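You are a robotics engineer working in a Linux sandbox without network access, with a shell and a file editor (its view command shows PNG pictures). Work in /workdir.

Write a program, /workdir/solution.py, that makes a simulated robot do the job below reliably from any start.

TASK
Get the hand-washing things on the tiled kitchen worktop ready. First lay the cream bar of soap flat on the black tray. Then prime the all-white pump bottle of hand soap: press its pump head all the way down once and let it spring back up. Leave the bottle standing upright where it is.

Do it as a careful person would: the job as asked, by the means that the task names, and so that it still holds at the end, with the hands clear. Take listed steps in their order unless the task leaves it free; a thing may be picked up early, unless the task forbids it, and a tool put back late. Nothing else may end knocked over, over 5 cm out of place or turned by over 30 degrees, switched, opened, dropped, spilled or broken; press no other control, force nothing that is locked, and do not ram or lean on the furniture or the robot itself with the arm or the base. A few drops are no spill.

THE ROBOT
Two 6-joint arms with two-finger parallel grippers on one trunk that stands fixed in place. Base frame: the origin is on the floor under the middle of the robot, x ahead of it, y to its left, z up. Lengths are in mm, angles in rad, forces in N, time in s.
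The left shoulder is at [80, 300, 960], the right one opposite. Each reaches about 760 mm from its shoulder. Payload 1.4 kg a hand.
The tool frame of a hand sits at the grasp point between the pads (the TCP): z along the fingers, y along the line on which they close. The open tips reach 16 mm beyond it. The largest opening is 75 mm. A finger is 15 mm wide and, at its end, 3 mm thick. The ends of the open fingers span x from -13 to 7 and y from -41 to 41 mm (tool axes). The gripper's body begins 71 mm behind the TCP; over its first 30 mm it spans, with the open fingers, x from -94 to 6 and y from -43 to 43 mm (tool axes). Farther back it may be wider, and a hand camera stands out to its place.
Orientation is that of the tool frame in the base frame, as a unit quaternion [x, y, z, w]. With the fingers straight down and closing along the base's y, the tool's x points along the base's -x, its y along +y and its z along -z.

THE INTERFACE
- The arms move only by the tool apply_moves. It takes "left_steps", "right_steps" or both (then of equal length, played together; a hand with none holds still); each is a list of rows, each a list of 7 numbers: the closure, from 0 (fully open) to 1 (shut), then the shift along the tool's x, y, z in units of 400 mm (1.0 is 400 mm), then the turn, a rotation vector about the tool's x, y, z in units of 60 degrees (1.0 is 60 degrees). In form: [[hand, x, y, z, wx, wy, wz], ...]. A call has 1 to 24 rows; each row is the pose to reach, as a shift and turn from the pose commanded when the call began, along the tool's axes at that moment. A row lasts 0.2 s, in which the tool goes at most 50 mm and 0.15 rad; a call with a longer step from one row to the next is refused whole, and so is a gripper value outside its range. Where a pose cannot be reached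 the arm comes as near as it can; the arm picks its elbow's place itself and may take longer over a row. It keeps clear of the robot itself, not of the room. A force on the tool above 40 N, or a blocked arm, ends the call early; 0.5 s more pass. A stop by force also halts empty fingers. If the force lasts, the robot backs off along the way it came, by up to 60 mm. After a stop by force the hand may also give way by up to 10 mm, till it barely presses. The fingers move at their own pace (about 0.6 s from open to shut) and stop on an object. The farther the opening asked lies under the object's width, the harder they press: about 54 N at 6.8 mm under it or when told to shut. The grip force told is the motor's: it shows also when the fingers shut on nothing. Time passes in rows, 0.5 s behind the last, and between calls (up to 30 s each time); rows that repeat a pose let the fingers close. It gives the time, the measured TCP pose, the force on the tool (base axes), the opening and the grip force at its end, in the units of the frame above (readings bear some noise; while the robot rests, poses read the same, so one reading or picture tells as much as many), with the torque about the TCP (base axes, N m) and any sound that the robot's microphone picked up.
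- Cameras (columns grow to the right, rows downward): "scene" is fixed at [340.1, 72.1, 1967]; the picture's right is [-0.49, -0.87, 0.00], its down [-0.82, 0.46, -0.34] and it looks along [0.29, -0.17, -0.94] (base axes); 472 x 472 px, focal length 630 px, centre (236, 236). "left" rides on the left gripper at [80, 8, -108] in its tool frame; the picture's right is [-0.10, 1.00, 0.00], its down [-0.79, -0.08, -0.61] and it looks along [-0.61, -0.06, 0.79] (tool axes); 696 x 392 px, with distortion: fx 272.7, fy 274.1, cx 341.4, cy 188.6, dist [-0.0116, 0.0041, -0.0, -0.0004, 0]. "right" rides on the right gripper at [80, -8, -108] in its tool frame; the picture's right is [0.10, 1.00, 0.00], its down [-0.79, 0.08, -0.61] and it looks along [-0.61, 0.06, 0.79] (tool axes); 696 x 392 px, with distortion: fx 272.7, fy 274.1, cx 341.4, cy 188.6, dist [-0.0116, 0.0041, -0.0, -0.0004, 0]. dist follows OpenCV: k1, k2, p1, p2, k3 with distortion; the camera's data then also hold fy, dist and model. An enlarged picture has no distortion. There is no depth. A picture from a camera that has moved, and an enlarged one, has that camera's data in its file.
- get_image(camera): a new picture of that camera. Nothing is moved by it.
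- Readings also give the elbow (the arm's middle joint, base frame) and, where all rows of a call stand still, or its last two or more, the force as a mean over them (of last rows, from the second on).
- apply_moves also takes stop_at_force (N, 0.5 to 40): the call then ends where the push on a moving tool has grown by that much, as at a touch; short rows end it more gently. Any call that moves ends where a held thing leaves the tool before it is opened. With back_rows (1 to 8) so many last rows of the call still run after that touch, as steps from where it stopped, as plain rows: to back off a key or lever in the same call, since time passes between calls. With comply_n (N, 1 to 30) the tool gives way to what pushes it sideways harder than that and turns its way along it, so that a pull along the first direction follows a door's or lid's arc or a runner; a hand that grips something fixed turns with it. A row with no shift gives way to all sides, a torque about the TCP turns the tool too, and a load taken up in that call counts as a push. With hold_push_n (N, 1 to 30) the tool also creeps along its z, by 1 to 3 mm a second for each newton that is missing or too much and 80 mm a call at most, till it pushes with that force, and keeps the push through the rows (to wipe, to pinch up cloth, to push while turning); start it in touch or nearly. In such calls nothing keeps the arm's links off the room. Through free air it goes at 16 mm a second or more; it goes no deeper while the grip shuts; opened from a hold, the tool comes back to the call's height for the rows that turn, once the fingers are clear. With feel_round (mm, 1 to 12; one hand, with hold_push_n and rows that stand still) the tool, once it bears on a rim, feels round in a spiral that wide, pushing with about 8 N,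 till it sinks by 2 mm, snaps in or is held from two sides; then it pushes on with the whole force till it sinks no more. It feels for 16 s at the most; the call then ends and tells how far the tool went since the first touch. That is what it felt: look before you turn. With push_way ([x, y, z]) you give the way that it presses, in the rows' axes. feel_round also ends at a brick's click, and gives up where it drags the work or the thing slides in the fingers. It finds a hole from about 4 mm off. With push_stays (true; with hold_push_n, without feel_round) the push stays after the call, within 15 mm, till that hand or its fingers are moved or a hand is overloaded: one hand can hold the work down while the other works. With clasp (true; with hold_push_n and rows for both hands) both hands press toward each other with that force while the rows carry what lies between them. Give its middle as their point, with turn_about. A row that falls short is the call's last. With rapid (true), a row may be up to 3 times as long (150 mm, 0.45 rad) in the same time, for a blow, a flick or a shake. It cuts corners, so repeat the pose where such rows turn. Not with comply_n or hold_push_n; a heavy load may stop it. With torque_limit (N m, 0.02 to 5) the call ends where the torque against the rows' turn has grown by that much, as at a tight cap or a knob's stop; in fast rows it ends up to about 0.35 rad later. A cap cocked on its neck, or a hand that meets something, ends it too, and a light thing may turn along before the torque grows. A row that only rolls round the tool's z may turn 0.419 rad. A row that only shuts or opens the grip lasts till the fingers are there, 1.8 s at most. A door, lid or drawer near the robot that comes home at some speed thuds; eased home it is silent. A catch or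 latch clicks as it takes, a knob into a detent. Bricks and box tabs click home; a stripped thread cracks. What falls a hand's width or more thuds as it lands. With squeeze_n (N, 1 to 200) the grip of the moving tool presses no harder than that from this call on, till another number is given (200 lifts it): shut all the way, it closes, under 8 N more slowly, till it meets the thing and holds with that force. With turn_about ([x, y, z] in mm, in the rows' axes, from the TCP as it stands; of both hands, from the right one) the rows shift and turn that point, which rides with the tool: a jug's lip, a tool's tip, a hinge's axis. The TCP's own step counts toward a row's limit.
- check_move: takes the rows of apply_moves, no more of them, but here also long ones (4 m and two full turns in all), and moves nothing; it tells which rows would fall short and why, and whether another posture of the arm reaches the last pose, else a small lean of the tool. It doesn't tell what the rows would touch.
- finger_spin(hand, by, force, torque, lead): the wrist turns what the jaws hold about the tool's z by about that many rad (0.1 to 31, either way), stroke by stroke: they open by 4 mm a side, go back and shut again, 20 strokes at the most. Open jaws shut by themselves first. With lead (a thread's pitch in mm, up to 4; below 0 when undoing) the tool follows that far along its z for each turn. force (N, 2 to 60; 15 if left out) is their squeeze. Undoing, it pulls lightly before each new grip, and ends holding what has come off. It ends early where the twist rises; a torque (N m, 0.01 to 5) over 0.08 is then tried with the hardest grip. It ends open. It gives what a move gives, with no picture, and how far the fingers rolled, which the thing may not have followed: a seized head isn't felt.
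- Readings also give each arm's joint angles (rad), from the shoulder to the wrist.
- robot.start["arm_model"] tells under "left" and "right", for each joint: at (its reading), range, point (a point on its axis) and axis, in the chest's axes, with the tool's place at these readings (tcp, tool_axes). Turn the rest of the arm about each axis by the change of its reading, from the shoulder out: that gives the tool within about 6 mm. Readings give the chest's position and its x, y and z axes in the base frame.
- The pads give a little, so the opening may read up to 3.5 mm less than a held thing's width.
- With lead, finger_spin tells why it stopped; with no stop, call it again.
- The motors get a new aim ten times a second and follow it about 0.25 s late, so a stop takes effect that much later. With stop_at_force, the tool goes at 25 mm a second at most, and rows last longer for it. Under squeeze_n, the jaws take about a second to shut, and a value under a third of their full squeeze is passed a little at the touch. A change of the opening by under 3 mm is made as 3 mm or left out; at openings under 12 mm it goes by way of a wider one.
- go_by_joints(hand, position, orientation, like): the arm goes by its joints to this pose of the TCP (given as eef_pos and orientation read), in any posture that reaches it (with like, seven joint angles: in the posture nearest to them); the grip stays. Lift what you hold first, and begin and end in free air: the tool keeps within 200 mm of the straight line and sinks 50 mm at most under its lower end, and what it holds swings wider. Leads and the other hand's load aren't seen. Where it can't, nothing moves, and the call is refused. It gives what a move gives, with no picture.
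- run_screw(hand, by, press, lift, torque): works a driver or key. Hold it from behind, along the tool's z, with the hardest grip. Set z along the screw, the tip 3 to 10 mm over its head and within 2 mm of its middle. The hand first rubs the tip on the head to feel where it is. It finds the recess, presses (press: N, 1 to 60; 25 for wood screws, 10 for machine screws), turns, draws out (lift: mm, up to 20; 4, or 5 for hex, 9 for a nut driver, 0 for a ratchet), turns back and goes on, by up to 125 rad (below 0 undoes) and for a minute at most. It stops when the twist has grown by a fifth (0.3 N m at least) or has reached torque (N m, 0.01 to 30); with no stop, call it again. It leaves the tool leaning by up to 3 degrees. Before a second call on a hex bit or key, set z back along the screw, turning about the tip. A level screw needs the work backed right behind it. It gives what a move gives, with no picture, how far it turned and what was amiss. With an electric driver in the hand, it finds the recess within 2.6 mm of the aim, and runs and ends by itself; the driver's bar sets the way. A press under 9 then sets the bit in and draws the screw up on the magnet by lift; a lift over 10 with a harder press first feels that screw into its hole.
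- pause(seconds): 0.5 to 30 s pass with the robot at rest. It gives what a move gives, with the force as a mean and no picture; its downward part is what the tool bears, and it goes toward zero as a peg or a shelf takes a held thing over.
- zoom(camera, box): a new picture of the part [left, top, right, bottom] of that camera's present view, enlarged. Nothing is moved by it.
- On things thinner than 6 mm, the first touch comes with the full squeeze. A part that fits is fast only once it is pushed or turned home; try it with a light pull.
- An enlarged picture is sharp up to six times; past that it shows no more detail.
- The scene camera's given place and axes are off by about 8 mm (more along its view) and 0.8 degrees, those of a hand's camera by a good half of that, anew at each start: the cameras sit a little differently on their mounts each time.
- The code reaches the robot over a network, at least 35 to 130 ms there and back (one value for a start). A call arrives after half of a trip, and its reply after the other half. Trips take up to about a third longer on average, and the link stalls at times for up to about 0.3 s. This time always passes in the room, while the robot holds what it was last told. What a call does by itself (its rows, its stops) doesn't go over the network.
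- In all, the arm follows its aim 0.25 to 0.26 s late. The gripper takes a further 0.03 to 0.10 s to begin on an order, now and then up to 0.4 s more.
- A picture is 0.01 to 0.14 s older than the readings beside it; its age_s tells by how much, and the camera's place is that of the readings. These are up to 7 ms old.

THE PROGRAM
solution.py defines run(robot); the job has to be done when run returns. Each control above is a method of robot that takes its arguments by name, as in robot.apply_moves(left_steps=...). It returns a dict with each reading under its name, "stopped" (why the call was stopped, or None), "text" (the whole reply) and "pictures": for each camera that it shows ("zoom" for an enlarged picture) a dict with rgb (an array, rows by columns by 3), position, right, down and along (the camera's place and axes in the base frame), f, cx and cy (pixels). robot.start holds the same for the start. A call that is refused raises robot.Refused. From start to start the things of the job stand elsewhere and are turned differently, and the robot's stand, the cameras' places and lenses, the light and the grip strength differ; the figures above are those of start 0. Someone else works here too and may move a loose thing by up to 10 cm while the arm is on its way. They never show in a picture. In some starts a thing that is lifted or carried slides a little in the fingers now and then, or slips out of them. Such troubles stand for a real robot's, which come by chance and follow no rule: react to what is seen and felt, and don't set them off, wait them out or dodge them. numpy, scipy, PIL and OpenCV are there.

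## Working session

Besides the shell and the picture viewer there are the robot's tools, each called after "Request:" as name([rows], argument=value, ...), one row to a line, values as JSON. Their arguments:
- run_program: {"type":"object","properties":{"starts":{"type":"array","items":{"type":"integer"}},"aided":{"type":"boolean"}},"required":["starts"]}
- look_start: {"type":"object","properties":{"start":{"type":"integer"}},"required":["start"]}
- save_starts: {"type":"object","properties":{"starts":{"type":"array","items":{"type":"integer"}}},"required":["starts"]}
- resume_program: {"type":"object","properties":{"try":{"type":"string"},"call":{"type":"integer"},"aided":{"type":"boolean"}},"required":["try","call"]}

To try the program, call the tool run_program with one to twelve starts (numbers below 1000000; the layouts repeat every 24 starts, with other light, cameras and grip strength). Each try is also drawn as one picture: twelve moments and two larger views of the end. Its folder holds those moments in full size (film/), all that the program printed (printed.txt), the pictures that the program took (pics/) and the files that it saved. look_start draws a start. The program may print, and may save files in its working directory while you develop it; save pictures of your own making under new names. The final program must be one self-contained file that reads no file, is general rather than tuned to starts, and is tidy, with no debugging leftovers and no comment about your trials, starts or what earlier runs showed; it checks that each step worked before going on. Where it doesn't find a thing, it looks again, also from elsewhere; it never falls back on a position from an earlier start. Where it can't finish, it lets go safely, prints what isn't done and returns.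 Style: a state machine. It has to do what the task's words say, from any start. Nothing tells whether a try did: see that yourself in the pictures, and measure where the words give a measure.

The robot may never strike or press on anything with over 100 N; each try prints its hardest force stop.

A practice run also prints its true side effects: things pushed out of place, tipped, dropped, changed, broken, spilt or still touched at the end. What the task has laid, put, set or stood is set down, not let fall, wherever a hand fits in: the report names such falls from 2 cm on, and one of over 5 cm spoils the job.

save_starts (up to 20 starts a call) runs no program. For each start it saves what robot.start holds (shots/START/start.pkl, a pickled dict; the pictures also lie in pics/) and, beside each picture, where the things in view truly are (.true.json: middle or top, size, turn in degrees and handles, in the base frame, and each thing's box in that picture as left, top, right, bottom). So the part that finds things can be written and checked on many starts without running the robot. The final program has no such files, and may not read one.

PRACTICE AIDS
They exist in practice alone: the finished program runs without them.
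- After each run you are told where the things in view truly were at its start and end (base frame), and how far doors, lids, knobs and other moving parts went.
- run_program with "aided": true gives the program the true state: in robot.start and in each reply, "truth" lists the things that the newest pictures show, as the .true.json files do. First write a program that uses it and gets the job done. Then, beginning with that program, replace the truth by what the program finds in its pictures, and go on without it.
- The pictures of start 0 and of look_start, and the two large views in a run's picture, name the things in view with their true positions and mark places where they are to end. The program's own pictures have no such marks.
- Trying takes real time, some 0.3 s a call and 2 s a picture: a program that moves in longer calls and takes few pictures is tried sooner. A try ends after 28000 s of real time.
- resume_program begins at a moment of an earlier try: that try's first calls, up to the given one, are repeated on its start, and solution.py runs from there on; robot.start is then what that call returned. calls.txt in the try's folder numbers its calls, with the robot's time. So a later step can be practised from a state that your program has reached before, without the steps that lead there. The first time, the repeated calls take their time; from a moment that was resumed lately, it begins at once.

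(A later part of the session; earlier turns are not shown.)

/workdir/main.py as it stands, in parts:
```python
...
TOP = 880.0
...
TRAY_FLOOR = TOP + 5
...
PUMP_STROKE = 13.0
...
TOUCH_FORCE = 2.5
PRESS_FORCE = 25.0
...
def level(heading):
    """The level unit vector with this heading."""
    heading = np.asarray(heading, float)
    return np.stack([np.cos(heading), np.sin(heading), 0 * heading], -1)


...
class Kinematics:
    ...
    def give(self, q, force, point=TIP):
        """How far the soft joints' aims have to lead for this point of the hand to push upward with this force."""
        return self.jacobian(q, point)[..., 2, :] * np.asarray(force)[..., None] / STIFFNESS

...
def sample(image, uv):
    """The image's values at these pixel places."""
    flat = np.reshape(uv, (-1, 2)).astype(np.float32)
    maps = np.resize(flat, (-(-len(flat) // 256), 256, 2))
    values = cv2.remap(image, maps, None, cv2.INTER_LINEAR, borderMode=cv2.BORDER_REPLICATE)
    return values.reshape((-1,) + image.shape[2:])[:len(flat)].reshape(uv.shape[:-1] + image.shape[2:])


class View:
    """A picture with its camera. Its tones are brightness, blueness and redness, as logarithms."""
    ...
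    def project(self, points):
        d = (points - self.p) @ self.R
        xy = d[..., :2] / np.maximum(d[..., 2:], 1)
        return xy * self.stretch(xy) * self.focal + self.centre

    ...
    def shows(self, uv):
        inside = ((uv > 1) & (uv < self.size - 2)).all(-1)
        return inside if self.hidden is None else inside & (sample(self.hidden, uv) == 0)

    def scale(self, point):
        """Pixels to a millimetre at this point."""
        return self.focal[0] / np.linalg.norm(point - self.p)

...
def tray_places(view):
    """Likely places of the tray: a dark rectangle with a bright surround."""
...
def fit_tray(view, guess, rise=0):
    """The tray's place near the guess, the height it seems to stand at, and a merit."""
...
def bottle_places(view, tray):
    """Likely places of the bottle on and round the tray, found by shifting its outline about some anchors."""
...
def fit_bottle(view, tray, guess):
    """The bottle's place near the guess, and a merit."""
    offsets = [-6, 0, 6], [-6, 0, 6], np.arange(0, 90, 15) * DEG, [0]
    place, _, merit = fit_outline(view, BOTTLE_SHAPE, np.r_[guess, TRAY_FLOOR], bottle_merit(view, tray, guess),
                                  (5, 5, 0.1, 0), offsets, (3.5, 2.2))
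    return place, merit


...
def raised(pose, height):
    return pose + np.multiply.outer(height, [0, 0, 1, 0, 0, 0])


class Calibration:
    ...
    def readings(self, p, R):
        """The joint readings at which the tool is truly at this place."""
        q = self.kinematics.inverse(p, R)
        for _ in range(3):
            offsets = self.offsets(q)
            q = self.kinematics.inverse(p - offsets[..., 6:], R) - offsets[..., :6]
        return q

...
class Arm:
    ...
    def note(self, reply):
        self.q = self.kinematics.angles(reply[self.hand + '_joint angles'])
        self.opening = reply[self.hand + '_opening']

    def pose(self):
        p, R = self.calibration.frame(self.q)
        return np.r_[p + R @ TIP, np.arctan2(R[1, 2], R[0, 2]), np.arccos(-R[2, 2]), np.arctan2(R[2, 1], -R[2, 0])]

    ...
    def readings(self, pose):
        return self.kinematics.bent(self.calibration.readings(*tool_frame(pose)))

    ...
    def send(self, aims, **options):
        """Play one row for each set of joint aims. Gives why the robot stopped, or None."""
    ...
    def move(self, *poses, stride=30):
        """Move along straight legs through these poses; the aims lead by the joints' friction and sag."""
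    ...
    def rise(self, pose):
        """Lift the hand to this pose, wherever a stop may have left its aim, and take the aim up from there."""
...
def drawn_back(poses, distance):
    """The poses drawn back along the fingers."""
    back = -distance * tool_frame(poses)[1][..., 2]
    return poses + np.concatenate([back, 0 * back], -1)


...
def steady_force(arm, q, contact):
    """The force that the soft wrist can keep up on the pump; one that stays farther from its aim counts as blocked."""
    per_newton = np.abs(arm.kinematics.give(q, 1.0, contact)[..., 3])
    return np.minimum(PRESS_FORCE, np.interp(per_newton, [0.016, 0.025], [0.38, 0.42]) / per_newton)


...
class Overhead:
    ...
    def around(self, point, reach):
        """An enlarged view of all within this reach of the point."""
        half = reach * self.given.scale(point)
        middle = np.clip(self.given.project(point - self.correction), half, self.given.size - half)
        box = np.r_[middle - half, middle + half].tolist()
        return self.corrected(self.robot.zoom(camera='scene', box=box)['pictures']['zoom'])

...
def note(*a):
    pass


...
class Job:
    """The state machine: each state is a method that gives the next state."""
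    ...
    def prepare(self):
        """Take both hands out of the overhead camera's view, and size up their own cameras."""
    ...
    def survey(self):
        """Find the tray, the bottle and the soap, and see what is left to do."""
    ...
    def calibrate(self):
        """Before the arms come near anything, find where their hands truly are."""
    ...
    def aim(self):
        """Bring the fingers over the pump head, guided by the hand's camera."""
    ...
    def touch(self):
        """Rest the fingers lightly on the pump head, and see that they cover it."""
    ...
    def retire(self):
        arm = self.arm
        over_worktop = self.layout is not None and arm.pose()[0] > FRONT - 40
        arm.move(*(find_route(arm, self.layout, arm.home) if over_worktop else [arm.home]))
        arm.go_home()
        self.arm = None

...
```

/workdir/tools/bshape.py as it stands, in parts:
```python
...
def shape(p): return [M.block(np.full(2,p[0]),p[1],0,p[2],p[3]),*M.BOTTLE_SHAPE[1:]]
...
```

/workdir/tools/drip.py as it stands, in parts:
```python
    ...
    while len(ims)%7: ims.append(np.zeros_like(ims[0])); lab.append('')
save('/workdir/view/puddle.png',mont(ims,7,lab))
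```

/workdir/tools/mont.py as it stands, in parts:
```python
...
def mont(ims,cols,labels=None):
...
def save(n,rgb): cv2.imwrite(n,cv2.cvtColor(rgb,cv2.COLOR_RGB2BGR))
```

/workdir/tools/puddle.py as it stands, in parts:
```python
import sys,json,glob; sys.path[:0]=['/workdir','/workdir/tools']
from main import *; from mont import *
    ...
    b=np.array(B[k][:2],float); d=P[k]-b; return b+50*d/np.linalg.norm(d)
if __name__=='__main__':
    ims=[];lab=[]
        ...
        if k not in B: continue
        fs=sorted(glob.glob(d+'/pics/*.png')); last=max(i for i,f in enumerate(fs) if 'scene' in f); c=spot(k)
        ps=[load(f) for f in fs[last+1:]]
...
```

```bash
cd /workdir && cat dev.py build.sh tools/sol_dev.py && ls runs/075_start7222/pics | tail -40 && ls runs | grep -E "^07[0-9]" | cut -c1-3 | sort | uniq -c && grep -n "class View" -A 70 parts/p2_vision.py && nproc
```

```text
"""Development wrapper: runs main.py, logs every call and state to files."""
import sys,pickle,time,traceback
import numpy as np
import main
np.set_printoptions(precision=1,suppress=True,linewidth=220)
LOG=[]; P6=np.array([1,1,1,1/main.DEG,1/main.DEG,1/main.DEG]); D=np.array([1,1,1/main.DEG])
def say(*a):
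    with open('trace.txt','a') as f: print(*a,file=f)
class Spy:
    def __init__(s,r): s._r=r; s.start=r.start; s.Refused=r.Refused; s.n=0; s.truth={t['name']:t for t in r.start.get('truth') or []}; s.last=r.start
    def __getattr__(s,k):
        f=getattr(s._r,k)
        def g(**kw):
            r=f(**kw); s.n+=1; s.last=r
            for t in r.get('truth') or []: s.truth[t['name']]=t
            LOG.append(('call',k,kw,r))
            if r.get('stopped'): say('   STOP',s.n,r['stopped'][:110])
            snd=[f'{x}:{r[x]}' for x in r if 'sound' in x or 'hear' in x or 'short' in x]
            if snd: say('   ',s.n,snd)
            return r
        return g
def wrap(cls,name,after):
    f=getattr(cls,name)
    def g(s,*a,**k):
        r=f(s,*a,**k); after(s,r,*a,**k); return r
    g.__name__=name; setattr(cls,name,g)
def tr(spy,n):
    t=spy.truth.get(n); return None if t is None else np.r_[t['centre'],t.get('yaw',0),t.get('tilt',0)]
def install(spy):
    A=main.Arm; J=main.Job
    f0=A.send
    def send(s,aims,**o):
        q0,a0=s.q.copy(),s.aim.copy(); r=f0(s,aims,**o); LOG.append(('send',s.hand,q0,a0,aims,s.q.copy(),r)); return r
    A.send=send
    f1=A.look
    def look(s,tiles):
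        p0=s.pose(); t=time.time(); ok=f1(s,tiles); LOG.append(('look',s.hand,s.q.copy(),ok,None,None,spy.n,s.pose()))
        say('   look',spy.n,s.hand,ok,'pose',s.pose()*P6,'moved',(s.pose()-p0)*P6,'%.1fs'%(time.time()-t)); return ok
    A.look=look
    f2=A.picture
    def picture(s,box=None):
        v=f2(s,box); LOG.append(('pic',s.hand,s.q.copy(),v.p,v.R,spy.n,s.pose())); return v
    A.picture=picture
    f3=A.settle
    def settle(s,pose,*a,**k):
        e0=(s.pose()-pose)[:3]; n=spy.n; r=f3(s,pose,*a,**k); say('   settle',spy.n,e0,'->',(s.pose()-pose)*P6,spy.n-n); return r
    A.settle=settle
    wrap(A,'grip',lambda s,r,c,**k: say('   grip',spy.n,s.hand,round(c,2),s.opening))
    for name in STATES:
        def mk(name):
            f=getattr(J,name)
            def g(s):
                t=time.time(); say('>',name,spy.n,s.arm.hand if s.arm else '',(s.hold if name=='pick' else ''),*([np.reshape(s.goal,(-1,6))*P6] if name in('pick','drag','put') else [s.goal*P6] if name=='press' else []))
                if s.layout: LOG.append(('state',name,spy.n,main.copy.deepcopy(s.layout),s.goal))
                try: r=f(s)
                except (main.Trouble,spy.Refused) as e: say('  TROUBLE',e); raise
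                if name=='survey':
                    L=s.layout; say('   soap',L.soap*D,'tray',L.tray*D,'bottle',L.bottle*D,'| true',tr(spy,'bar of soap'),tr(spy,'lacquer tray'),tr(spy,'hand soap bottle'),'%.0fs'%(time.time()-t))
                return r
            g.__name__=name; setattr(J,name,g)
        if hasattr(J,name): mk(name)
STATES=['prepare','survey','choose','push','drag','pick','carry','put','press','touch','aim','calibrate','recover','search','give_up']
def run(robot,fn=None):
    spy=Spy(robot); install(spy); LOG.append(('start',robot.start))
    main.say=say
    def note(*a):
        say('   ',spy.n,*[(x*P6 if len(x)==6 else x*D if a[0]!='pump' else x) if isinstance(x,np.ndarray) else round(float(x),2) if isinstance(x,(float,np.floating)) else x for x in a])
    main.note=note
    try: (fn or main.run)(spy)
    except Exception: say(traceback.format_exc()); print(traceback.format_exc()[-400:])
    finally: pickle.dump(LOG,open('log.pkl','wb'))
cd /workdir && cat parts/p*.py > main.py
import sys
sys.path.insert(0,'/workdir')
import dev
def run(robot):
    dev.run(robot)
119_zoom.json
119_zoom.png
120_zoom.json
120_zoom.png
121_zoom.json
121_zoom.png
122_zoom.json
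122_zoom.png
123_zoom.json
123_zoom.png
124_zoom.json
124_zoom.png
128_zoom.json
128_zoom.png
130_zoom.json
130_zoom.png
132_right.json
132_right.png
135_right.json
135_right.png
138_right.json
138_right.png
141_right.json
141_right.png
147_scene.json
147_scene.png
148_zoom.json
148_zoom.png
149_zoom.json
149_zoom.png
150_zoom.json
150_zoom.png
151_zoom.json
151_zoom.png
152_zoom.json
152_zoom.png
153_zoom.json
153_zoom.png
154_zoom.json
154_zoom.png
      4 070
      3 071
      6 072
      6 073
     12 074
     12 075
     10 076
      3 077
27:class View:
28-    """A picture with its camera. Its tones are brightness, blueness and redness, as logarithms."""
29-
30-    def __init__(self, picture):
31-        r, g, b = np.moveaxis(np.log(picture['rgb'].astype(np.float32) + 12), -1, 0)
32-        self.tones = np.dstack([(r + g) / 2, b - (r + g) / 2, r - g])
33-        self.size = np.array(r.shape[::-1])
34-        self.p = np.array(picture['position'], float)
35-        self.R = Rotation.from_matrix(np.c_[picture['right'], picture['down'], picture['along']]).as_matrix()
36-        self.focal = np.array([picture['f'], picture.get('fy', picture['f'])])
37-        self.centre = np.array([picture['cx'], picture['cy']]) - 0.5
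38-        self.k1, self.k2 = picture.get('dist', (0, 0))[:2]
39-        self.hidden = None
40-
41-    def moved(self, p, R):
42-        view = copy.copy(self)
43-        view.p, view.R = p, R
44-        return view
45-
46-    def behind(self, balls):
47-        """The view without what these balls (x, y, z, radius) hide."""
48-        view = copy.copy(self)
49-        view.hidden = np.zeros(self.tones.shape[:2], np.float32)
50-        depths = (balls[:, :3] - self.p) @ self.R[:, 2]
51-        for (u, v), radius, depth in zip(self.project(balls[:, :3]), balls[:, 3], depths):
52-            if depth > radius:
53-                cv2.circle(view.hidden, (round(u), round(v)), round(self.focal[0] * radius / depth), 1, -1)
54-        return view
55-
56-    def without_glints(self, width):
57-        """The view without bright lines that are narrower than so many pixels."""
58-        view = copy.copy(self)
59-        disc = cv2.getStructuringElement(cv2.MORPH_ELLIPSE, 2 * (int(width) | 1,))
60-        view.tones = cv2.morphologyEx(self.tones, cv2.MORPH_OPEN, disc)
61-        return view
62-
63-    def stretch(self, xy):
64-        r2 = np.minimum((xy ** 2).sum(-1, keepdims=True), 4)
65-        return 1 + self.k1 * r2 + self.k2 * r2 ** 2
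66-
67-    def project(self, points):
68-        d = (points - self.p) @ self.R
69-        xy = d[..., :2] / np.maximum(d[..., 2:], 1)
70-        return xy * self.stretch(xy) * self.focal + self.centre
71-
72-    def ray(self, uv):
73-        xy = (uv - self.centre) / self.focal
74-        xy = xy / self.stretch(xy)
75-        return np.concatenate([xy, np.ones_like(xy[..., :1])], -1) @ self.R.T
76-
77-    def shows(self, uv):
78-        inside = ((uv > 1) & (uv < self.size - 2)).all(-1)
79-        return inside if self.hidden is None else inside & (sample(self.hidden, uv) == 0)
80-
81-    def scale(self, point):
82-        """Pixels to a millimetre at this point."""
83-        return self.focal[0] / np.linalg.norm(point - self.p)
84-
85-    def plan(self, points):
86-        """The tones at these points, and which of them are in view."""
87-        uv = self.project(points)
88-        return sample(self.tones, uv), self.shows(uv)
89-
90-
91-def ground(step, z):
92-    """A grid over the part of the worktop that matters."""
93-    x, y = np.meshgrid(np.arange(420, 1080, step), np.arange(-560, 440, step), indexing='ij')
94-    return np.dstack([x, y, np.full(x.shape, z)])
95-
96-
97-def stencil(half, corner, yaw, step, grow=0.0):
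2
```

```bash
cd /workdir && cat > tools/puddle2.py <<'EOF'
"""Puddle under the spout: after minus before, from a run's own overhead pictures."""
import sys,json,glob,pickle; sys.path[:0]=['/workdir','/workdir/tools']
from main import *; from mont import *
HALF,STEP=45,0.4
def load(f):
    p=json.load(open(f[:-4]+'.json')); p['rgb']=cv2.imread(f)[...,::-1].copy(); return p
def grid(c):
    a=np.arange(-HALF,HALF,STEP); x,y=np.meshgrid(a,a,indexing='ij'); return np.dstack([c[0]-x,c[1]-y,np.full(x.shape,TRAY_FLOOR)])
def plan(ps,c):
    G=grid(c); S=0;W=0
    for p in ps:
        v=View(p); uv=v.project(G); ok=v.shows(uv)
        if ok.mean()<0.98: continue
        w=v.scale(G[0,0])**2; im=sample(p['rgb'].astype(np.float32),uv); S=S+w*im/np.median(im); W+=w
    return S/W
def places(ps):
    v=View(ps[0]); tray=max((fit_tray(v,g) for _,g in tray_places(v)),key=lambda f:f[2])[0]
    vs=[View(p) for p in ps[1:]]; big=[x for x in vs if x.shows(x.project(np.r_[tray[:2],TOP]))]
    best=(0,None)
    for _,g in bottle_places(min(big,key=lambda x:abs(x.focal[0]-1000)),tray):
        near=[x for x in vs if x.shows(x.project(np.array([[*g[:2],TOP],[*g[:2],TOP+175]]))).all()]
        if not near: continue
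        pl,m=fit_bottle(max(near,key=lambda x:x.focal[0]),tray,g)
        if m>best[0]: best=(m,pl)
    return tray,best[1]
def pair(d):
    fs=sorted(glob.glob(d+'/pics/*.png')); sc=[i for i,f in enumerate(fs) if 'scene' in f]
    after=[load(f) for f in fs[sc[-1]:] if 'scene' in f or 'zoom' in f]
    before=[load(f) for f in fs[sc[-2]:sc[-2]+len(after)] if 'scene' in f or 'zoom' in f]
    tray,b=places(after); c=b[:2]+45*level(b[2])[:2]
    return plan(before[1:],c),plan(after[1:],c),b,c,View(after[0])
if __name__=='__main__':
    out={}
    for r in sys.argv[1:]:
        for d in sorted(glob.glob(f'/workdir/runs/{r}_*')):
            try: out[d[-4:]]=pair(d); print(d,out[d[-4:]][2])
            except Exception as e: print(d,'fail',repr(e))
    pickle.dump(out,open('/workdir/tools/puddles.pkl','wb'))
    ims=[np.clip(128+(a-b)*500,0,255).astype(np.uint8) for b,a,*_ in out.values()]
    save('/workdir/view/puddle.png',mont(ims,6,list(out)))
EOF
sh build.sh; time python3 tools/puddle2.py 074 075
```

```text
/workdir/runs/074_start7200 [ 7.25723418e+02 -1.51689077e+02 -9.41763838e-02]
/workdir/runs/074_start7201 [ 704.26522847 -147.736162      1.27382425]
/workdir/runs/074_start7202 [ 671.20100974 -295.36575281    1.77836645]
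/workdir/runs/074_start7203 [ 645.20849294 -280.12582333    1.40667149]
/workdir/runs/074_start7204 [ 6.71173090e+02 -2.32453949e+02  5.31257630e-01]
/workdir/runs/074_start7205 [ 6.67976474e+02 -1.13082175e+02  6.36047063e-01]
/workdir/runs/074_start7206 [ 5.47014647e+02 -1.97795884e+02 -6.11741037e-02]
/workdir/runs/074_start7207 [ 6.96437114e+02 -1.45102614e+02  7.22843019e-02]
/workdir/runs/074_start7208 [ 6.36357252e+02 -2.37521150e+02  6.10559330e-01]
/workdir/runs/074_start7209 [ 650.72886269 -186.35525028    1.59130104]
/workdir/runs/074_start7210 [ 6.58931677e+02 -2.23936268e+02  4.92970465e-01]
/workdir/runs/074_start7211 [ 6.81306855e+02 -2.32805659e+02 -1.10773615e-01]
/workdir/runs/075_start7212 [ 665.47413864 -135.87292336    0.67159508]
/workdir/runs/075_start7213 [ 643.96567418 -119.66120021    1.65085787]
/workdir/runs/075_start7214 [ 759.21272352 -124.24206578    1.40117874]
/workdir/runs/075_start7215 [ 7.43463215e+02 -1.39652197e+02  3.56032620e-01]
/workdir/runs/075_start7216 [ 7.40290360e+02 -2.10594241e+02 -4.12569825e-02]
/workdir/runs/075_start7217 [ 766.61427327 -154.67943302    2.68207335]
/workdir/runs/075_start7218 [ 6.04661784e+02 -2.92221004e+02  7.45298979e-02]
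/workdir/runs/075_start7219 [625.82653171 -82.0085709    1.17211824]
/workdir/runs/075_start7220 [754.64843301 -20.38836144   1.72302913]
/workdir/runs/075_start7221 [ 5.90027502e+02 -2.59167525e+02  3.90346760e-01]
/workdir/runs/075_start7222 [ 8.23383688e+02 -1.74838635e+02  3.67556913e-01]
/workdir/runs/075_start7223 [ 7.05180877e+02 -1.34739600e+02  2.52740540e-02]
real	0m39.251s
user	0m38.314s
sys	0m0.626s
```

```bash
cd /workdir && sed -i 's/HALF,STEP=45,0.4/HALF,STEP=80,0.6/; s/c=b\[:2\]+45\*level(b\[2\])\[:2\]/c=b[:2]/' tools/puddle2.py && python3 tools/puddle2.py 074 075 >/dev/null; python3 -c "
import cv2; print(cv2.imread('/workdir/view/puddle.png').shape)"
```

```text
(1068, 1602, 3)
```

View /workdir/view/puddle.png

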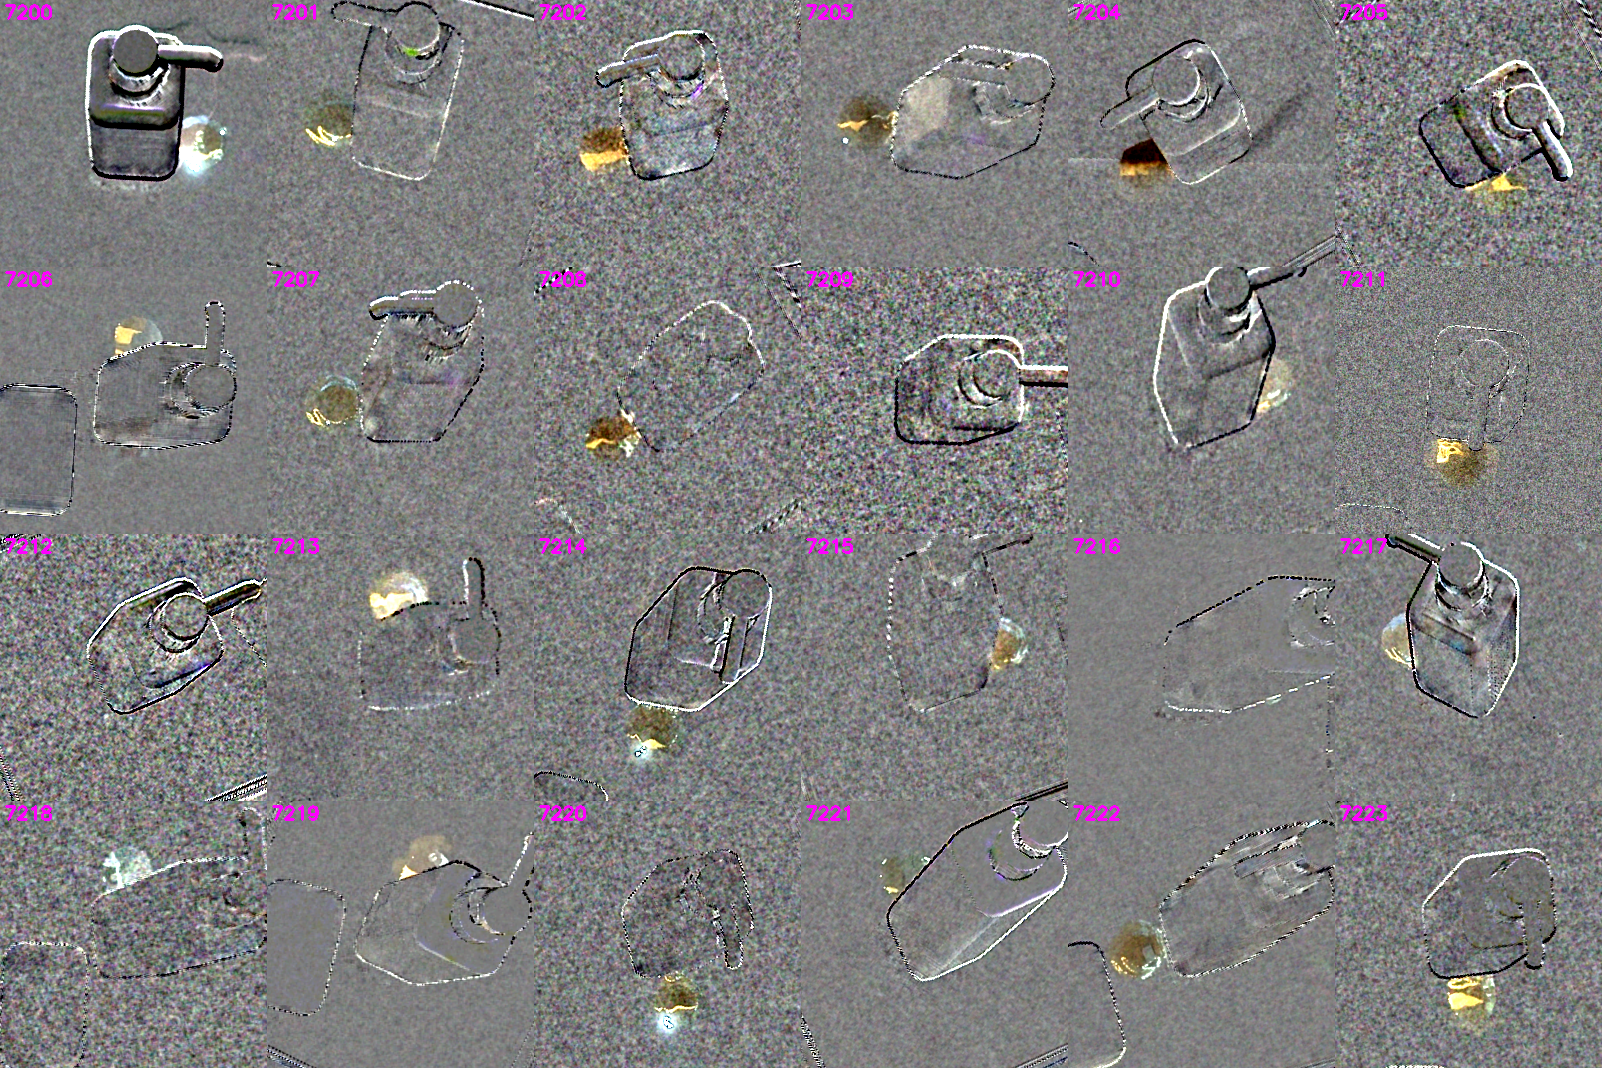

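```bash
cd /workdir && cat > exp_sat.py <<'EOF'
"""Practice only: one stroke at a share of the program's force, with many pictures of the tray before and after."""
import sys
sys.path.insert(0,'/workdir')
import dev,main,pickle
from main import *
def make(share,peak_share=None):
    def exp(robot):
        J=Job(robot); J.prepare(); J.survey(); J.calibrate(); J.survey()
        T=robot.truth; b=np.array(T['hand soap bottle']['centre'][:2]); d=T['hand soap pump']['centre'][:2]-b
        c=J.layout.bottle[:2]+45*d/np.linalg.norm(d)-J.overhead.correction[:2]; out={'c':c,'share':share}
        def shots():
            ps=[]
            for _ in range(5):
                J.overhead.around(np.r_[c,TRAY_FLOOR]+J.overhead.correction,60); ps.append(robot.last['pictures']['zoom'])
            return ps
        out['before']=shots(); J.aim(); J.touch()
        arm=J.arm; touch,contact=arm.pose(),J.pump.contact
        steady=steady_force(arm,arm.q,contact); peak=min(PRESS_FORCE,1.5*steady)*(peak_share or share); steady=steady*share
        profile={0:TOUCH_FORCE,9:steady,11:steady,12:peak,13:steady,24:TOUCH_FORCE}
        forces=np.interp(range(1,25),list(profile),list(profile.values()))
        sunk=arm.readings(raised(touch,-np.minimum(forces-TOUCH_FORCE,PUMP_STROKE-1)))
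        st=arm.send(sunk+arm.kinematics.give(sunk,-forces,contact),rapid=True)
        out.update(steady=float(steady),peak=float(peak),stop=st); print('steady %.1f peak %.1f'%(steady,peak),st)
        if st: arm.note(robot.pause(seconds=1))
        arm.rise(raised(touch,22)); arm.move(raised(drawn_back(touch,110),40),stride=15); J.retire()
        out['after']=shots(); pickle.dump(out,open('sat.pkl','wb'))
    return lambda robot: dev.run(robot,exp)
EOF
cat > solution.py <<'EOF'
import sys
sys.path.insert(0,'/workdir')
import exp_sat
def run(robot):
    exp_sat.make(1.0)(robot)
EOF
```

```text
(no output)
```

Request:
run_program(starts=[7217,7220,7222], aided=true)

```text
start 7217: the program ran to its end; ended at 71 s after 68 calls; force stops 0; side effects: none; picture: runs/078_start7217/film.png
truly, at the start (base frame, mm): bar of soap middle [576.0, 88.0, 892.0], turned 91.0 degrees; tea tray top [783.0, -122.0, 885.0], turned -117.0 degrees; hand soap pump middle [764.0, -159.0, 1050.0], slid to -0.0 (shut 0.0, open 13.0); left burner knob middle [507.0, -480.0, 780.0], turned to 0.0 degrees (shut 0.0, open 150.0); rear burner knob middle [507.0, -480.0, 700.0], turned to -0.0 degrees (shut 0.0, open 150.0); chopstick drawer middle [702.0, -111.0, 767.0], slid to 0.0 (shut 0.0, open 400.0); hand soap bottle middle [760.0, -166.0, 957.0], turned 153.0 degrees; right sink cupboard door middle [523.0, 398.0, 505.0], turned to 0.0 degrees (shut 0.0, open 100.0); lacquer tray middle [783.0, -122.0, 889.0], turned -117.0 degrees
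truly, at the end (base frame, mm): bar of soap middle [576.0, 88.0, 892.0], turned 91.0 degrees; tea tray top [783.0, -122.0, 885.0], turned -117.0 degrees; hand soap pump middle [764.0, -159.0, 1050.0], slid to -0.0 (shut 0.0, open 13.0); left burner knob middle [507.0, -480.0, 780.0], turned to 0.0 degrees (shut 0.0, open 150.0); rear burner knob middle [507.0, -480.0, 700.0], turned to -0.0 degrees (shut 0.0, open 150.0); hand soap bottle middle [760.0, -166.0, 957.0], turned 152.0 degrees
truly, parts that move: hand soap pump slides from 0 (shut) to 13 (open) mm: -0 at the start, -0 to 1 on the way, -0 at the end; left burner knob turns from 0 (shut) to 150 (open) degrees: 0 at the start, 0 to 0 on the way, 0 at the end; rear burner knob turns from 0 (shut) to 150 (open) degrees: -0 at the start, -0 to -0 on the way, -0 at the end; chopstick drawer slides from 0 (shut) to 400 (open) mm: 0 at the start, 0 to 0 on the way, 0 at the end; right sink cupboard door turns from 0 (shut) to 100 (open) degrees: 0 at the start, 0 to 0 on the way, 0 at the end
steady 18.2 peak 25.0 None

start 7220: the program ran to its end; ended at 81 s after 71 calls; force stops 0; side effects: none; picture: runs/078_start7220/film.png
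truly, at the start (base frame, mm): bar of soap middle [691.0, 161.0, 892.0], turned 72.0 degrees; tea tray top [709.0, -28.0, 885.0], turned 12.0 degrees; hand soap pump middle [750.0, -19.0, 1050.0], slid to -0.0 (shut 0.0, open 13.0); left burner knob middle [507.0, -430.0, 780.0], turned to 0.0 degrees (shut 0.0, open 150.0); rear burner knob middle [507.0, -430.0, 700.0], turned to 0.0 degrees (shut 0.0, open 150.0); chopstick drawer middle [702.0, -61.0, 767.0], slid to 0.0 (shut 0.0, open 400.0); lacquer tray middle [709.0, -28.0, 889.0], turned 12.0 degrees; right sink cupboard door middle [523.0, 448.0, 505.0], turned to 0.0 degrees (shut 0.0, open 100.0)
truly, at the end (base frame, mm): bar of soap middle [691.0, 161.0, 892.0], turned 72.0 degrees; tea tray top [709.0, -28.0, 885.0], turned 12.0 degrees; hand soap pump middle [750.0, -19.0, 1050.0], slid to -0.0 (shut 0.0, open 13.0); left burner knob middle [507.0, -430.0, 780.0], turned to 0.0 degrees (shut 0.0, open 150.0); rear burner knob middle [507.0, -430.0, 700.0], turned to 0.0 degrees (shut 0.0, open 150.0)
truly, parts that move: hand soap pump slides from 0 (shut) to 13 (open) mm: -0 at the start, -0 to 0.9 on the way, -0 at the end; left burner knob turns from 0 (shut) to 150 (open) degrees: 0 at the start, 0 to 0 on the way, 0 at the end; rear burner knob turns from 0 (shut) to 150 (open) degrees: 0 at the start, 0 to 0 on the way, 0 at the end; chopstick drawer slides from 0 (shut) to 400 (open) mm: 0 at the start, 0 to 0 on the way, 0 at the end; right sink cupboard door turns from 0 (shut) to 100 (open) degrees: 0 at the start, 0 to 0 on the way, 0 at the end
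steady 17.0 peak 25.0 None

start 7222: the program ran to its end; ended at 79 s after 68 calls; force stops 0; side effects: none; picture: runs/078_start7222/film.png
truly, at the start (base frame, mm): bar of soap middle [688.0, 101.0, 892.0], turned -12.0 degrees; tea tray top [794.0, -136.0, 885.0], turned -77.0 degrees; hand soap pump middle [804.0, -177.0, 1050.0], slid to -0.0 (shut 0.0, open 13.0); left burner knob middle [507.0, -480.0, 780.0], turned to -0.0 degrees (shut 0.0, open 150.0); rear burner knob middle [507.0, -480.0, 700.0], turned to -0.0 degrees (shut 0.0, open 150.0); chopstick drawer middle [702.0, -111.0, 767.0], slid to 0.0 (shut 0.0, open 400.0); right sink cupboard door middle [523.0, 398.0, 505.0], turned to 0.0 degrees (shut 0.0, open 100.0); lacquer tray middle [794.0, -136.0, 889.0], turned -77.0 degrees; hand soap bottle middle [806.0, -185.0, 957.0], turned -166.0 degrees
truly, at the end (base frame, mm): bar of soap middle [688.0, 101.0, 892.0], turned -12.0 degrees; tea tray top [794.0, -136.0, 885.0], turned -76.0 degrees; hand soap pump middle [804.0, -177.0, 1050.0], slid to -0.0 (shut 0.0, open 13.0); left burner knob middle [507.0, -480.0, 780.0], turned to -0.0 degrees (shut 0.0, open 150.0); rear burner knob middle [507.0, -480.0, 700.0], turned to -0.0 degrees (shut 0.0, open 150.0)
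truly, parts that move: hand soap pump slides from 0 (shut) to 13 (open) mm: -0 at the start, -0 to 1.3 on the way, -0 at the end; left burner knob turns from 0 (shut) to 150 (open) degrees: -0 at the start, -0 to -0 on the way, -0 at the end; rear burner knob turns from 0 (shut) to 150 (open) degrees: -0 at the start, -0 to -0 on the way, -0 at the end; chopstick drawer slides from 0 (shut) to 400 (open) mm: 0 at the start, 0 to 0 on the way, 0 at the end; right sink cupboard door turns from 0 (shut) to 100 (open) degrees: 0 at the start, 0 to 0 on the way, 0 at the end
steady 17.1 peak 25.0 None
```

```bash
cd /workdir && sed -i 's/make(1.0)/make(0.85)/' solution.py && cat solution.py
```

```text
import sys
sys.path.insert(0,'/workdir')
import exp_sat
def run(robot):
    exp_sat.make(0.85)(robot)
```

Request:
run_program(starts=[7217,7220,7222], aided=true)

```text
start 7217: the program ran to its end; ended at 71 s after 68 calls; force stops 0; side effects: none; picture: runs/079_start7217/film.png
truly, at the start (base frame, mm): bar of soap middle [576.0, 88.0, 892.0], turned 91.0 degrees; tea tray top [783.0, -122.0, 885.0], turned -117.0 degrees; hand soap pump middle [764.0, -159.0, 1050.0], slid to -0.0 (shut 0.0, open 13.0); left burner knob middle [507.0, -480.0, 780.0], turned to 0.0 degrees (shut 0.0, open 150.0); rear burner knob middle [507.0, -480.0, 700.0], turned to -0.0 degrees (shut 0.0, open 150.0); chopstick drawer middle [702.0, -111.0, 767.0], slid to 0.0 (shut 0.0, open 400.0); hand soap bottle middle [760.0, -166.0, 957.0], turned 153.0 degrees; right sink cupboard door middle [523.0, 398.0, 505.0], turned to 0.0 degrees (shut 0.0, open 100.0); lacquer tray middle [783.0, -122.0, 889.0], turned -117.0 degrees
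truly, at the end (base frame, mm): bar of soap middle [576.0, 88.0, 892.0], turned 91.0 degrees; tea tray top [783.0, -122.0, 885.0], turned -117.0 degrees; hand soap pump middle [764.0, -159.0, 1050.0], slid to -0.0 (shut 0.0, open 13.0); left burner knob middle [507.0, -480.0, 780.0], turned to 0.0 degrees (shut 0.0, open 150.0); rear burner knob middle [507.0, -480.0, 700.0], turned to -0.0 degrees (shut 0.0, open 150.0); hand soap bottle middle [760.0, -166.0, 957.0], turned 152.0 degrees
truly, parts that move: hand soap pump slides from 0 (shut) to 13 (open) mm: -0 at the start, -0 to 1.1 on the way, -0 at the end; left burner knob turns from 0 (shut) to 150 (open) degrees: 0 at the start, 0 to 0 on the way, 0 at the end; rear burner knob turns from 0 (shut) to 150 (open) degrees: -0 at the start, -0 to -0 on the way, -0 at the end; chopstick drawer slides from 0 (shut) to 400 (open) mm: 0 at the start, 0 to 0 on the way, 0 at the end; right sink cupboard door turns from 0 (shut) to 100 (open) degrees: 0 at the start, 0 to 0 on the way, 0 at the end
steady 15.6 peak 21.2 None

start 7220: the program ran to its end; ended at 78 s after 69 calls; force stops 0; side effects: none; picture: runs/079_start7220/film.png
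truly, at the start (base frame, mm): bar of soap middle [691.0, 161.0, 892.0], turned 72.0 degrees; tea tray top [709.0, -28.0, 885.0], turned 12.0 degrees; hand soap pump middle [750.0, -19.0, 1050.0], slid to -0.0 (shut 0.0, open 13.0); left burner knob middle [507.0, -430.0, 780.0], turned to 0.0 degrees (shut 0.0, open 150.0); rear burner knob middle [507.0, -430.0, 700.0], turned to 0.0 degrees (shut 0.0, open 150.0); chopstick drawer middle [702.0, -61.0, 767.0], slid to 0.0 (shut 0.0, open 400.0); lacquer tray middle [709.0, -28.0, 889.0], turned 12.0 degrees; right sink cupboard door middle [523.0, 448.0, 505.0], turned to 0.0 degrees (shut 0.0, open 100.0)
truly, at the end (base frame, mm): bar of soap middle [691.0, 161.0, 892.0], turned 72.0 degrees; tea tray top [709.0, -28.0, 885.0], turned 12.0 degrees; hand soap pump middle [750.0, -19.0, 1050.0], slid to -0.0 (shut 0.0, open 13.0); left burner knob middle [507.0, -430.0, 780.0], turned to 0.0 degrees (shut 0.0, open 150.0); rear burner knob middle [507.0, -430.0, 700.0], turned to 0.0 degrees (shut 0.0, open 150.0)
truly, parts that move: hand soap pump slides from 0 (shut) to 13 (open) mm: -0 at the start, -0 to 1.5 on the way, -0 at the end; left burner knob turns from 0 (shut) to 150 (open) degrees: 0 at the start, 0 to 0 on the way, 0 at the end; rear burner knob turns from 0 (shut) to 150 (open) degrees: 0 at the start, 0 to 0 on the way, 0 at the end; chopstick drawer slides from 0 (shut) to 400 (open) mm: 0 at the start, 0 to 0 on the way, 0 at the end; right sink cupboard door turns from 0 (shut) to 100 (open) degrees: 0 at the start, 0 to 0 on the way, 0 at the end
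steady 14.4 peak 21.2 None

start 7222: the program ran to its end; ended at 80 s after 68 calls; force stops 0; side effects: none; picture: runs/079_start7222/film.png
truly, at the start (base frame, mm): bar of soap middle [688.0, 101.0, 892.0], turned -12.0 degrees; tea tray top [794.0, -136.0, 885.0], turned -77.0 degrees; hand soap pump middle [804.0, -177.0, 1050.0], slid to -0.0 (shut 0.0, open 13.0); left burner knob middle [507.0, -480.0, 780.0], turned to -0.0 degrees (shut 0.0, open 150.0); rear burner knob middle [507.0, -480.0, 700.0], turned to -0.0 degrees (shut 0.0, open 150.0); chopstick drawer middle [702.0, -111.0, 767.0], slid to 0.0 (shut 0.0, open 400.0); right sink cupboard door middle [523.0, 398.0, 505.0], turned to 0.0 degrees (shut 0.0, open 100.0); lacquer tray middle [794.0, -136.0, 889.0], turned -77.0 degrees; hand soap bottle middle [806.0, -185.0, 957.0], turned -166.0 degrees
truly, at the end (base frame, mm): bar of soap middle [688.0, 101.0, 892.0], turned -12.0 degrees; tea tray top [794.0, -136.0, 885.0], turned -76.0 degrees; hand soap pump middle [804.0, -177.0, 1050.0], slid to -0.0 (shut 0.0, open 13.0); left burner knob middle [507.0, -480.0, 780.0], turned to -0.0 degrees (shut 0.0, open 150.0); rear burner knob middle [507.0, -480.0, 700.0], turned to -0.0 degrees (shut 0.0, open 150.0)
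truly, parts that move: hand soap pump slides from 0 (shut) to 13 (open) mm: -0 at the start, -0 to 1 on the way, -0 at the end; left burner knob turns from 0 (shut) to 150 (open) degrees: -0 at the start, -0 to -0 on the way, -0 at the end; rear burner knob turns from 0 (shut) to 150 (open) degrees: -0 at the start, -0 to -0 on the way, -0 at the end; chopstick drawer slides from 0 (shut) to 400 (open) mm: 0 at the start, 0 to 0 on the way, 0 at the end; right sink cupboard door turns from 0 (shut) to 100 (open) degrees: 0 at the start, 0 to 0 on the way, 0 at the end
steady 14.5 peak 21.2 None
```

```bash
cd /workdir && sed -i 's/make(0.85)/make(0.65)/' solution.py && cat solution.py
```

```text
import sys
sys.path.insert(0,'/workdir')
import exp_sat
def run(robot):
    exp_sat.make(0.65)(robot)
```

Request:
run_program(starts=[7217,7220,7222], aided=true)

```text
start 7217: the program ran to its end; ended at 73 s after 69 calls; force stops 0; side effects: none; picture: runs/080_start7217/film.png
truly, at the start (base frame, mm): bar of soap middle [576.0, 88.0, 892.0], turned 91.0 degrees; tea tray top [783.0, -122.0, 885.0], turned -117.0 degrees; hand soap pump middle [764.0, -159.0, 1050.0], slid to -0.0 (shut 0.0, open 13.0); left burner knob middle [507.0, -480.0, 780.0], turned to 0.0 degrees (shut 0.0, open 150.0); rear burner knob middle [507.0, -480.0, 700.0], turned to -0.0 degrees (shut 0.0, open 150.0); chopstick drawer middle [702.0, -111.0, 767.0], slid to 0.0 (shut 0.0, open 400.0); hand soap bottle middle [760.0, -166.0, 957.0], turned 153.0 degrees; right sink cupboard door middle [523.0, 398.0, 505.0], turned to 0.0 degrees (shut 0.0, open 100.0); lacquer tray middle [783.0, -122.0, 889.0], turned -117.0 degrees
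truly, at the end (base frame, mm): bar of soap middle [576.0, 88.0, 892.0], turned 91.0 degrees; tea tray top [783.0, -122.0, 885.0], turned -117.0 degrees; hand soap pump middle [764.0, -159.0, 1050.0], slid to -0.0 (shut 0.0, open 13.0); left burner knob middle [507.0, -480.0, 780.0], turned to 0.0 degrees (shut 0.0, open 150.0); rear burner knob middle [507.0, -480.0, 700.0], turned to -0.0 degrees (shut 0.0, open 150.0); hand soap bottle middle [760.0, -167.0, 957.0], turned 153.0 degrees
truly, parts that move: hand soap pump slides from 0 (shut) to 13 (open) mm: -0 at the start, -0 to 1.3 on the way, -0 at the end; left burner knob turns from 0 (shut) to 150 (open) degrees: 0 at the start, 0 to 0 on the way, 0 at the end; rear burner knob turns from 0 (shut) to 150 (open) degrees: -0 at the start, -0 to -0 on the way, -0 at the end; chopstick drawer slides from 0 (shut) to 400 (open) mm: 0 at the start, 0 to 0 on the way, 0 at the end; right sink cupboard door turns from 0 (shut) to 100 (open) degrees: 0 at the start, 0 to 0 on the way, 0 at the end
steady 11.9 peak 16.2 None

start 7220: the program ran to its end; ended at 80 s after 70 calls; force stops 0; side effects: none; picture: runs/080_start7220/film.png
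truly, at the start (base frame, mm): bar of soap middle [691.0, 161.0, 892.0], turned 72.0 degrees; tea tray top [709.0, -28.0, 885.0], turned 12.0 degrees; hand soap pump middle [750.0, -19.0, 1050.0], slid to -0.0 (shut 0.0, open 13.0); left burner knob middle [507.0, -430.0, 780.0], turned to 0.0 degrees (shut 0.0, open 150.0); rear burner knob middle [507.0, -430.0, 700.0], turned to 0.0 degrees (shut 0.0, open 150.0); chopstick drawer middle [702.0, -61.0, 767.0], slid to 0.0 (shut 0.0, open 400.0); lacquer tray middle [709.0, -28.0, 889.0], turned 12.0 degrees; right sink cupboard door middle [523.0, 448.0, 505.0], turned to 0.0 degrees (shut 0.0, open 100.0)
truly, at the end (base frame, mm): bar of soap middle [691.0, 161.0, 892.0], turned 72.0 degrees; tea tray top [709.0, -28.0, 885.0], turned 12.0 degrees; hand soap pump middle [750.0, -19.0, 1050.0], slid to -0.0 (shut 0.0, open 13.0); left burner knob middle [507.0, -430.0, 780.0], turned to 0.0 degrees (shut 0.0, open 150.0); rear burner knob middle [507.0, -430.0, 700.0], turned to 0.0 degrees (shut 0.0, open 150.0)
truly, parts that move: hand soap pump slides from 0 (shut) to 13 (open) mm: -0 at the start, -0 to 1.3 on the way, -0 at the end; left burner knob turns from 0 (shut) to 150 (open) degrees: 0 at the start, 0 to 0 on the way, 0 at the end; rear burner knob turns from 0 (shut) to 150 (open) degrees: 0 at the start, 0 to 0 on the way, 0 at the end; chopstick drawer slides from 0 (shut) to 400 (open) mm: 0 at the start, 0 to 0 on the way, 0 at the end; right sink cupboard door turns from 0 (shut) to 100 (open) degrees: 0 at the start, 0 to 0 on the way, 0 at the end
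steady 11.0 peak 16.2 None

start 7222: the program ran to its end; ended at 81 s after 69 calls; force stops 0; side effects: none; picture: runs/080_start7222/film.png
truly, at the start (base frame, mm): bar of soap middle [688.0, 101.0, 892.0], turned -12.0 degrees; tea tray top [794.0, -136.0, 885.0], turned -77.0 degrees; hand soap pump middle [804.0, -177.0, 1050.0], slid to -0.0 (shut 0.0, open 13.0); left burner knob middle [507.0, -480.0, 780.0], turned to -0.0 degrees (shut 0.0, open 150.0); rear burner knob middle [507.0, -480.0, 700.0], turned to -0.0 degrees (shut 0.0, open 150.0); chopstick drawer middle [702.0, -111.0, 767.0], slid to 0.0 (shut 0.0, open 400.0); right sink cupboard door middle [523.0, 398.0, 505.0], turned to 0.0 degrees (shut 0.0, open 100.0); lacquer tray middle [794.0, -136.0, 889.0], turned -77.0 degrees; hand soap bottle middle [806.0, -185.0, 957.0], turned -166.0 degrees
truly, at the end (base frame, mm): bar of soap middle [688.0, 101.0, 892.0], turned -12.0 degrees; tea tray top [794.0, -136.0, 885.0], turned -76.0 degrees; hand soap pump middle [804.0, -177.0, 1050.0], slid to -0.0 (shut 0.0, open 13.0); left burner knob middle [507.0, -480.0, 780.0], turned to -0.0 degrees (shut 0.0, open 150.0); rear burner knob middle [507.0, -480.0, 700.0], turned to -0.0 degrees (shut 0.0, open 150.0)
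truly, parts that move: hand soap pump slides from 0 (shut) to 13 (open) mm: -0 at the start, -0 to 1.4 on the way, -0 at the end; left burner knob turns from 0 (shut) to 150 (open) degrees: -0 at the start, -0 to -0 on the way, -0 at the end; rear burner knob turns from 0 (shut) to 150 (open) degrees: -0 at the start, -0 to -0 on the way, -0 at the end; chopstick drawer slides from 0 (shut) to 400 (open) mm: 0 at the start, 0 to 0 on the way, 0 at the end; right sink cupboard door turns from 0 (shut) to 100 (open) degrees: 0 at the start, 0 to 0 on the way, 0 at the end
steady 11.1 peak 16.2 None
```

```bash
cd /workdir && cp solution_v2.py solution.py && cat > tools/sat.py <<'EOF'
import sys,glob,pickle; sys.path[:0]=['/workdir','/workdir/tools']
from main import *; from mont import *
HALF,STEP=36,0.25
def plan(ps,c):
    a=np.arange(-HALF,HALF,STEP); x,y=np.meshgrid(a,a,indexing='ij'); G=np.dstack([c[0]-x,c[1]-y,np.full(x.shape,TRAY_FLOOR)])
    ims=[sample(p['rgb'].astype(np.float32),View(p).project(G)) for p in ps]; im=np.mean(ims,0)
    return im/np.median(im)
def diff(d):
    o=pickle.load(open(d+'/sat.pkl','rb')); return plan(o['after'],o['c'])-plan(o['before'],o['c']),o
if __name__=='__main__':
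    runs=sys.argv[1:]; starts=sorted({d.split('start')[1] for r in runs for d in glob.glob(f'/workdir/runs/{r}_*')}); ims=[];lab=[]
    for s in starts:
        for r in runs:
            D,o=diff(f'/workdir/runs/{r}_start{s}'); im=np.clip(128+D*700,0,255).astype(np.uint8)
            for k in range(0,im.shape[0],40): im[k,:6]=255; im[-6:,k]=255
            ims.append(im); lab.append('%s %.1f/%.1f'%(s,o['steady'],o['peak']))
    save('/workdir/view/puddle.png',mont(ims,len(runs),lab))
EOF
python3 tools/sat.py 080 079 078
```

```text
(no output)
```

View /workdir/view/puddle.png

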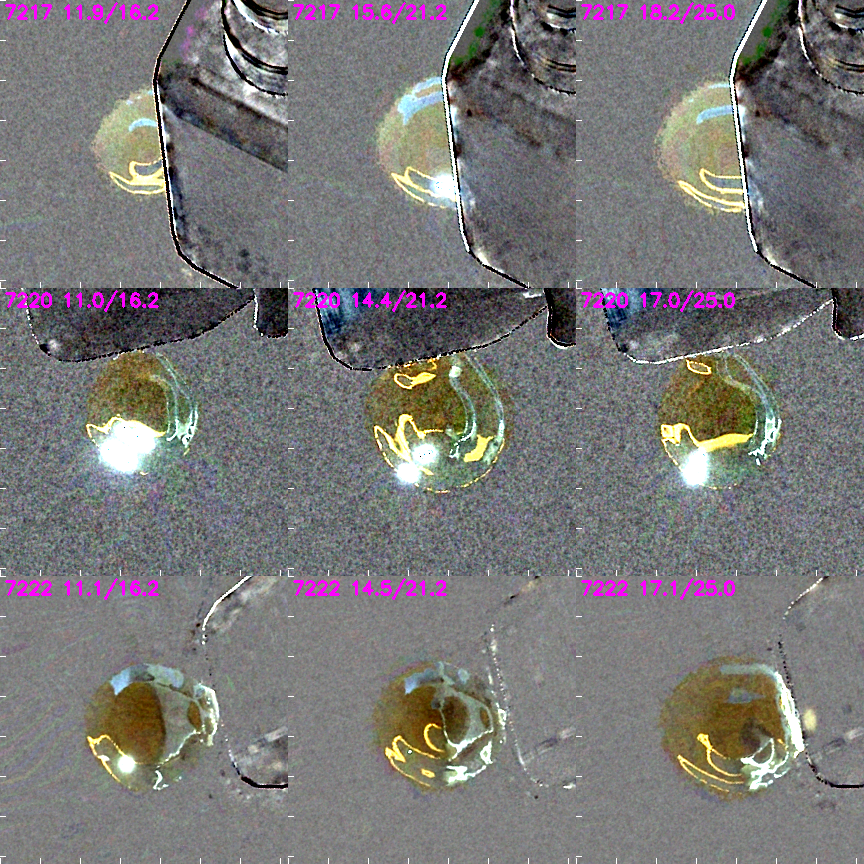

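```bash
cd /workdir && cat > solution.py <<'EOF'
import sys
sys.path.insert(0,'/workdir')
import exp_sat
def run(robot):
    exp_sat.make(1.0)(robot)
EOF
python3 - <<'EOF'
import pickle,glob,sys
sys.path.insert(0,'/workdir'); import main
for d in sorted(glob.glob('/workdir/runs/076_*')):
    L=pickle.load(open(d+'/log.pkl','rb')); calls=[x for x in L if x[0]=='call']
    z=[([t['now'] for t in (c[3].get('truth') or []) if t['name']=='hand soap pump'] or [None])[0] for c in calls]
    o=pickle.load(open(d+'/need.pkl','rb'))
    print(d[-4:],'steady %.1f'%o['steady'],(o['stop'] or 'none')[:60],z[-6:])
EOF
```

```text
7214 steady 20.5 stopped in row 13 (right hand): the arm was blocked (hand on [-0.0, 1.0, 0.2, 0.4, -0.0, -0.0]
7215 steady 21.5 stopped in row 13 (right hand): the arm was blocked (hand on [-0.0, 0.9, -0.0, -0.0, -0.0, -0.0]
7216 steady 21.0 stopped in row 13 (right hand): the arm was blocked (hand on [-0.0, 0.7, -0.0, -0.0, -0.0, -0.0]
7217 steady 18.5 stopped in row 13 (right hand): the arm was blocked (hand on [-0.0, 0.8, -0.0, -0.0, -0.0, -0.0]
7218 steady 25.0 stopped in row 13 (right hand): the arm was blocked (hand on [0.5, 0.5, 2.8, 2.0, -0.0, -0.0]
7219 steady 23.1 stopped in row 13 (right hand): the arm was blocked (hand on [0.4, 0.4, 1.5, 1.0, -0.0, -0.0]
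7220 steady 17.0 stopped in row 13 (right hand): the arm was blocked (hand on [1.1, 2.3, 0.6, -0.0, -0.0, -0.0]
7221 steady 23.7 stopped in row 13 (right hand): the arm was blocked (hand on [0.7, 0.7, 3.2, 2.3, -0.0, -0.0]
7222 steady 17.2 stopped in row 13 (right hand): the arm was blocked (hand on [2.1, -0.0, 1.3, -0.0, -0.0, -0.0]
7223 steady 21.6 stopped in row 13 (right hand): the arm was blocked (hand on [-0.0, 1.3, -0.0, -0.0, -0.0, -0.0]
```

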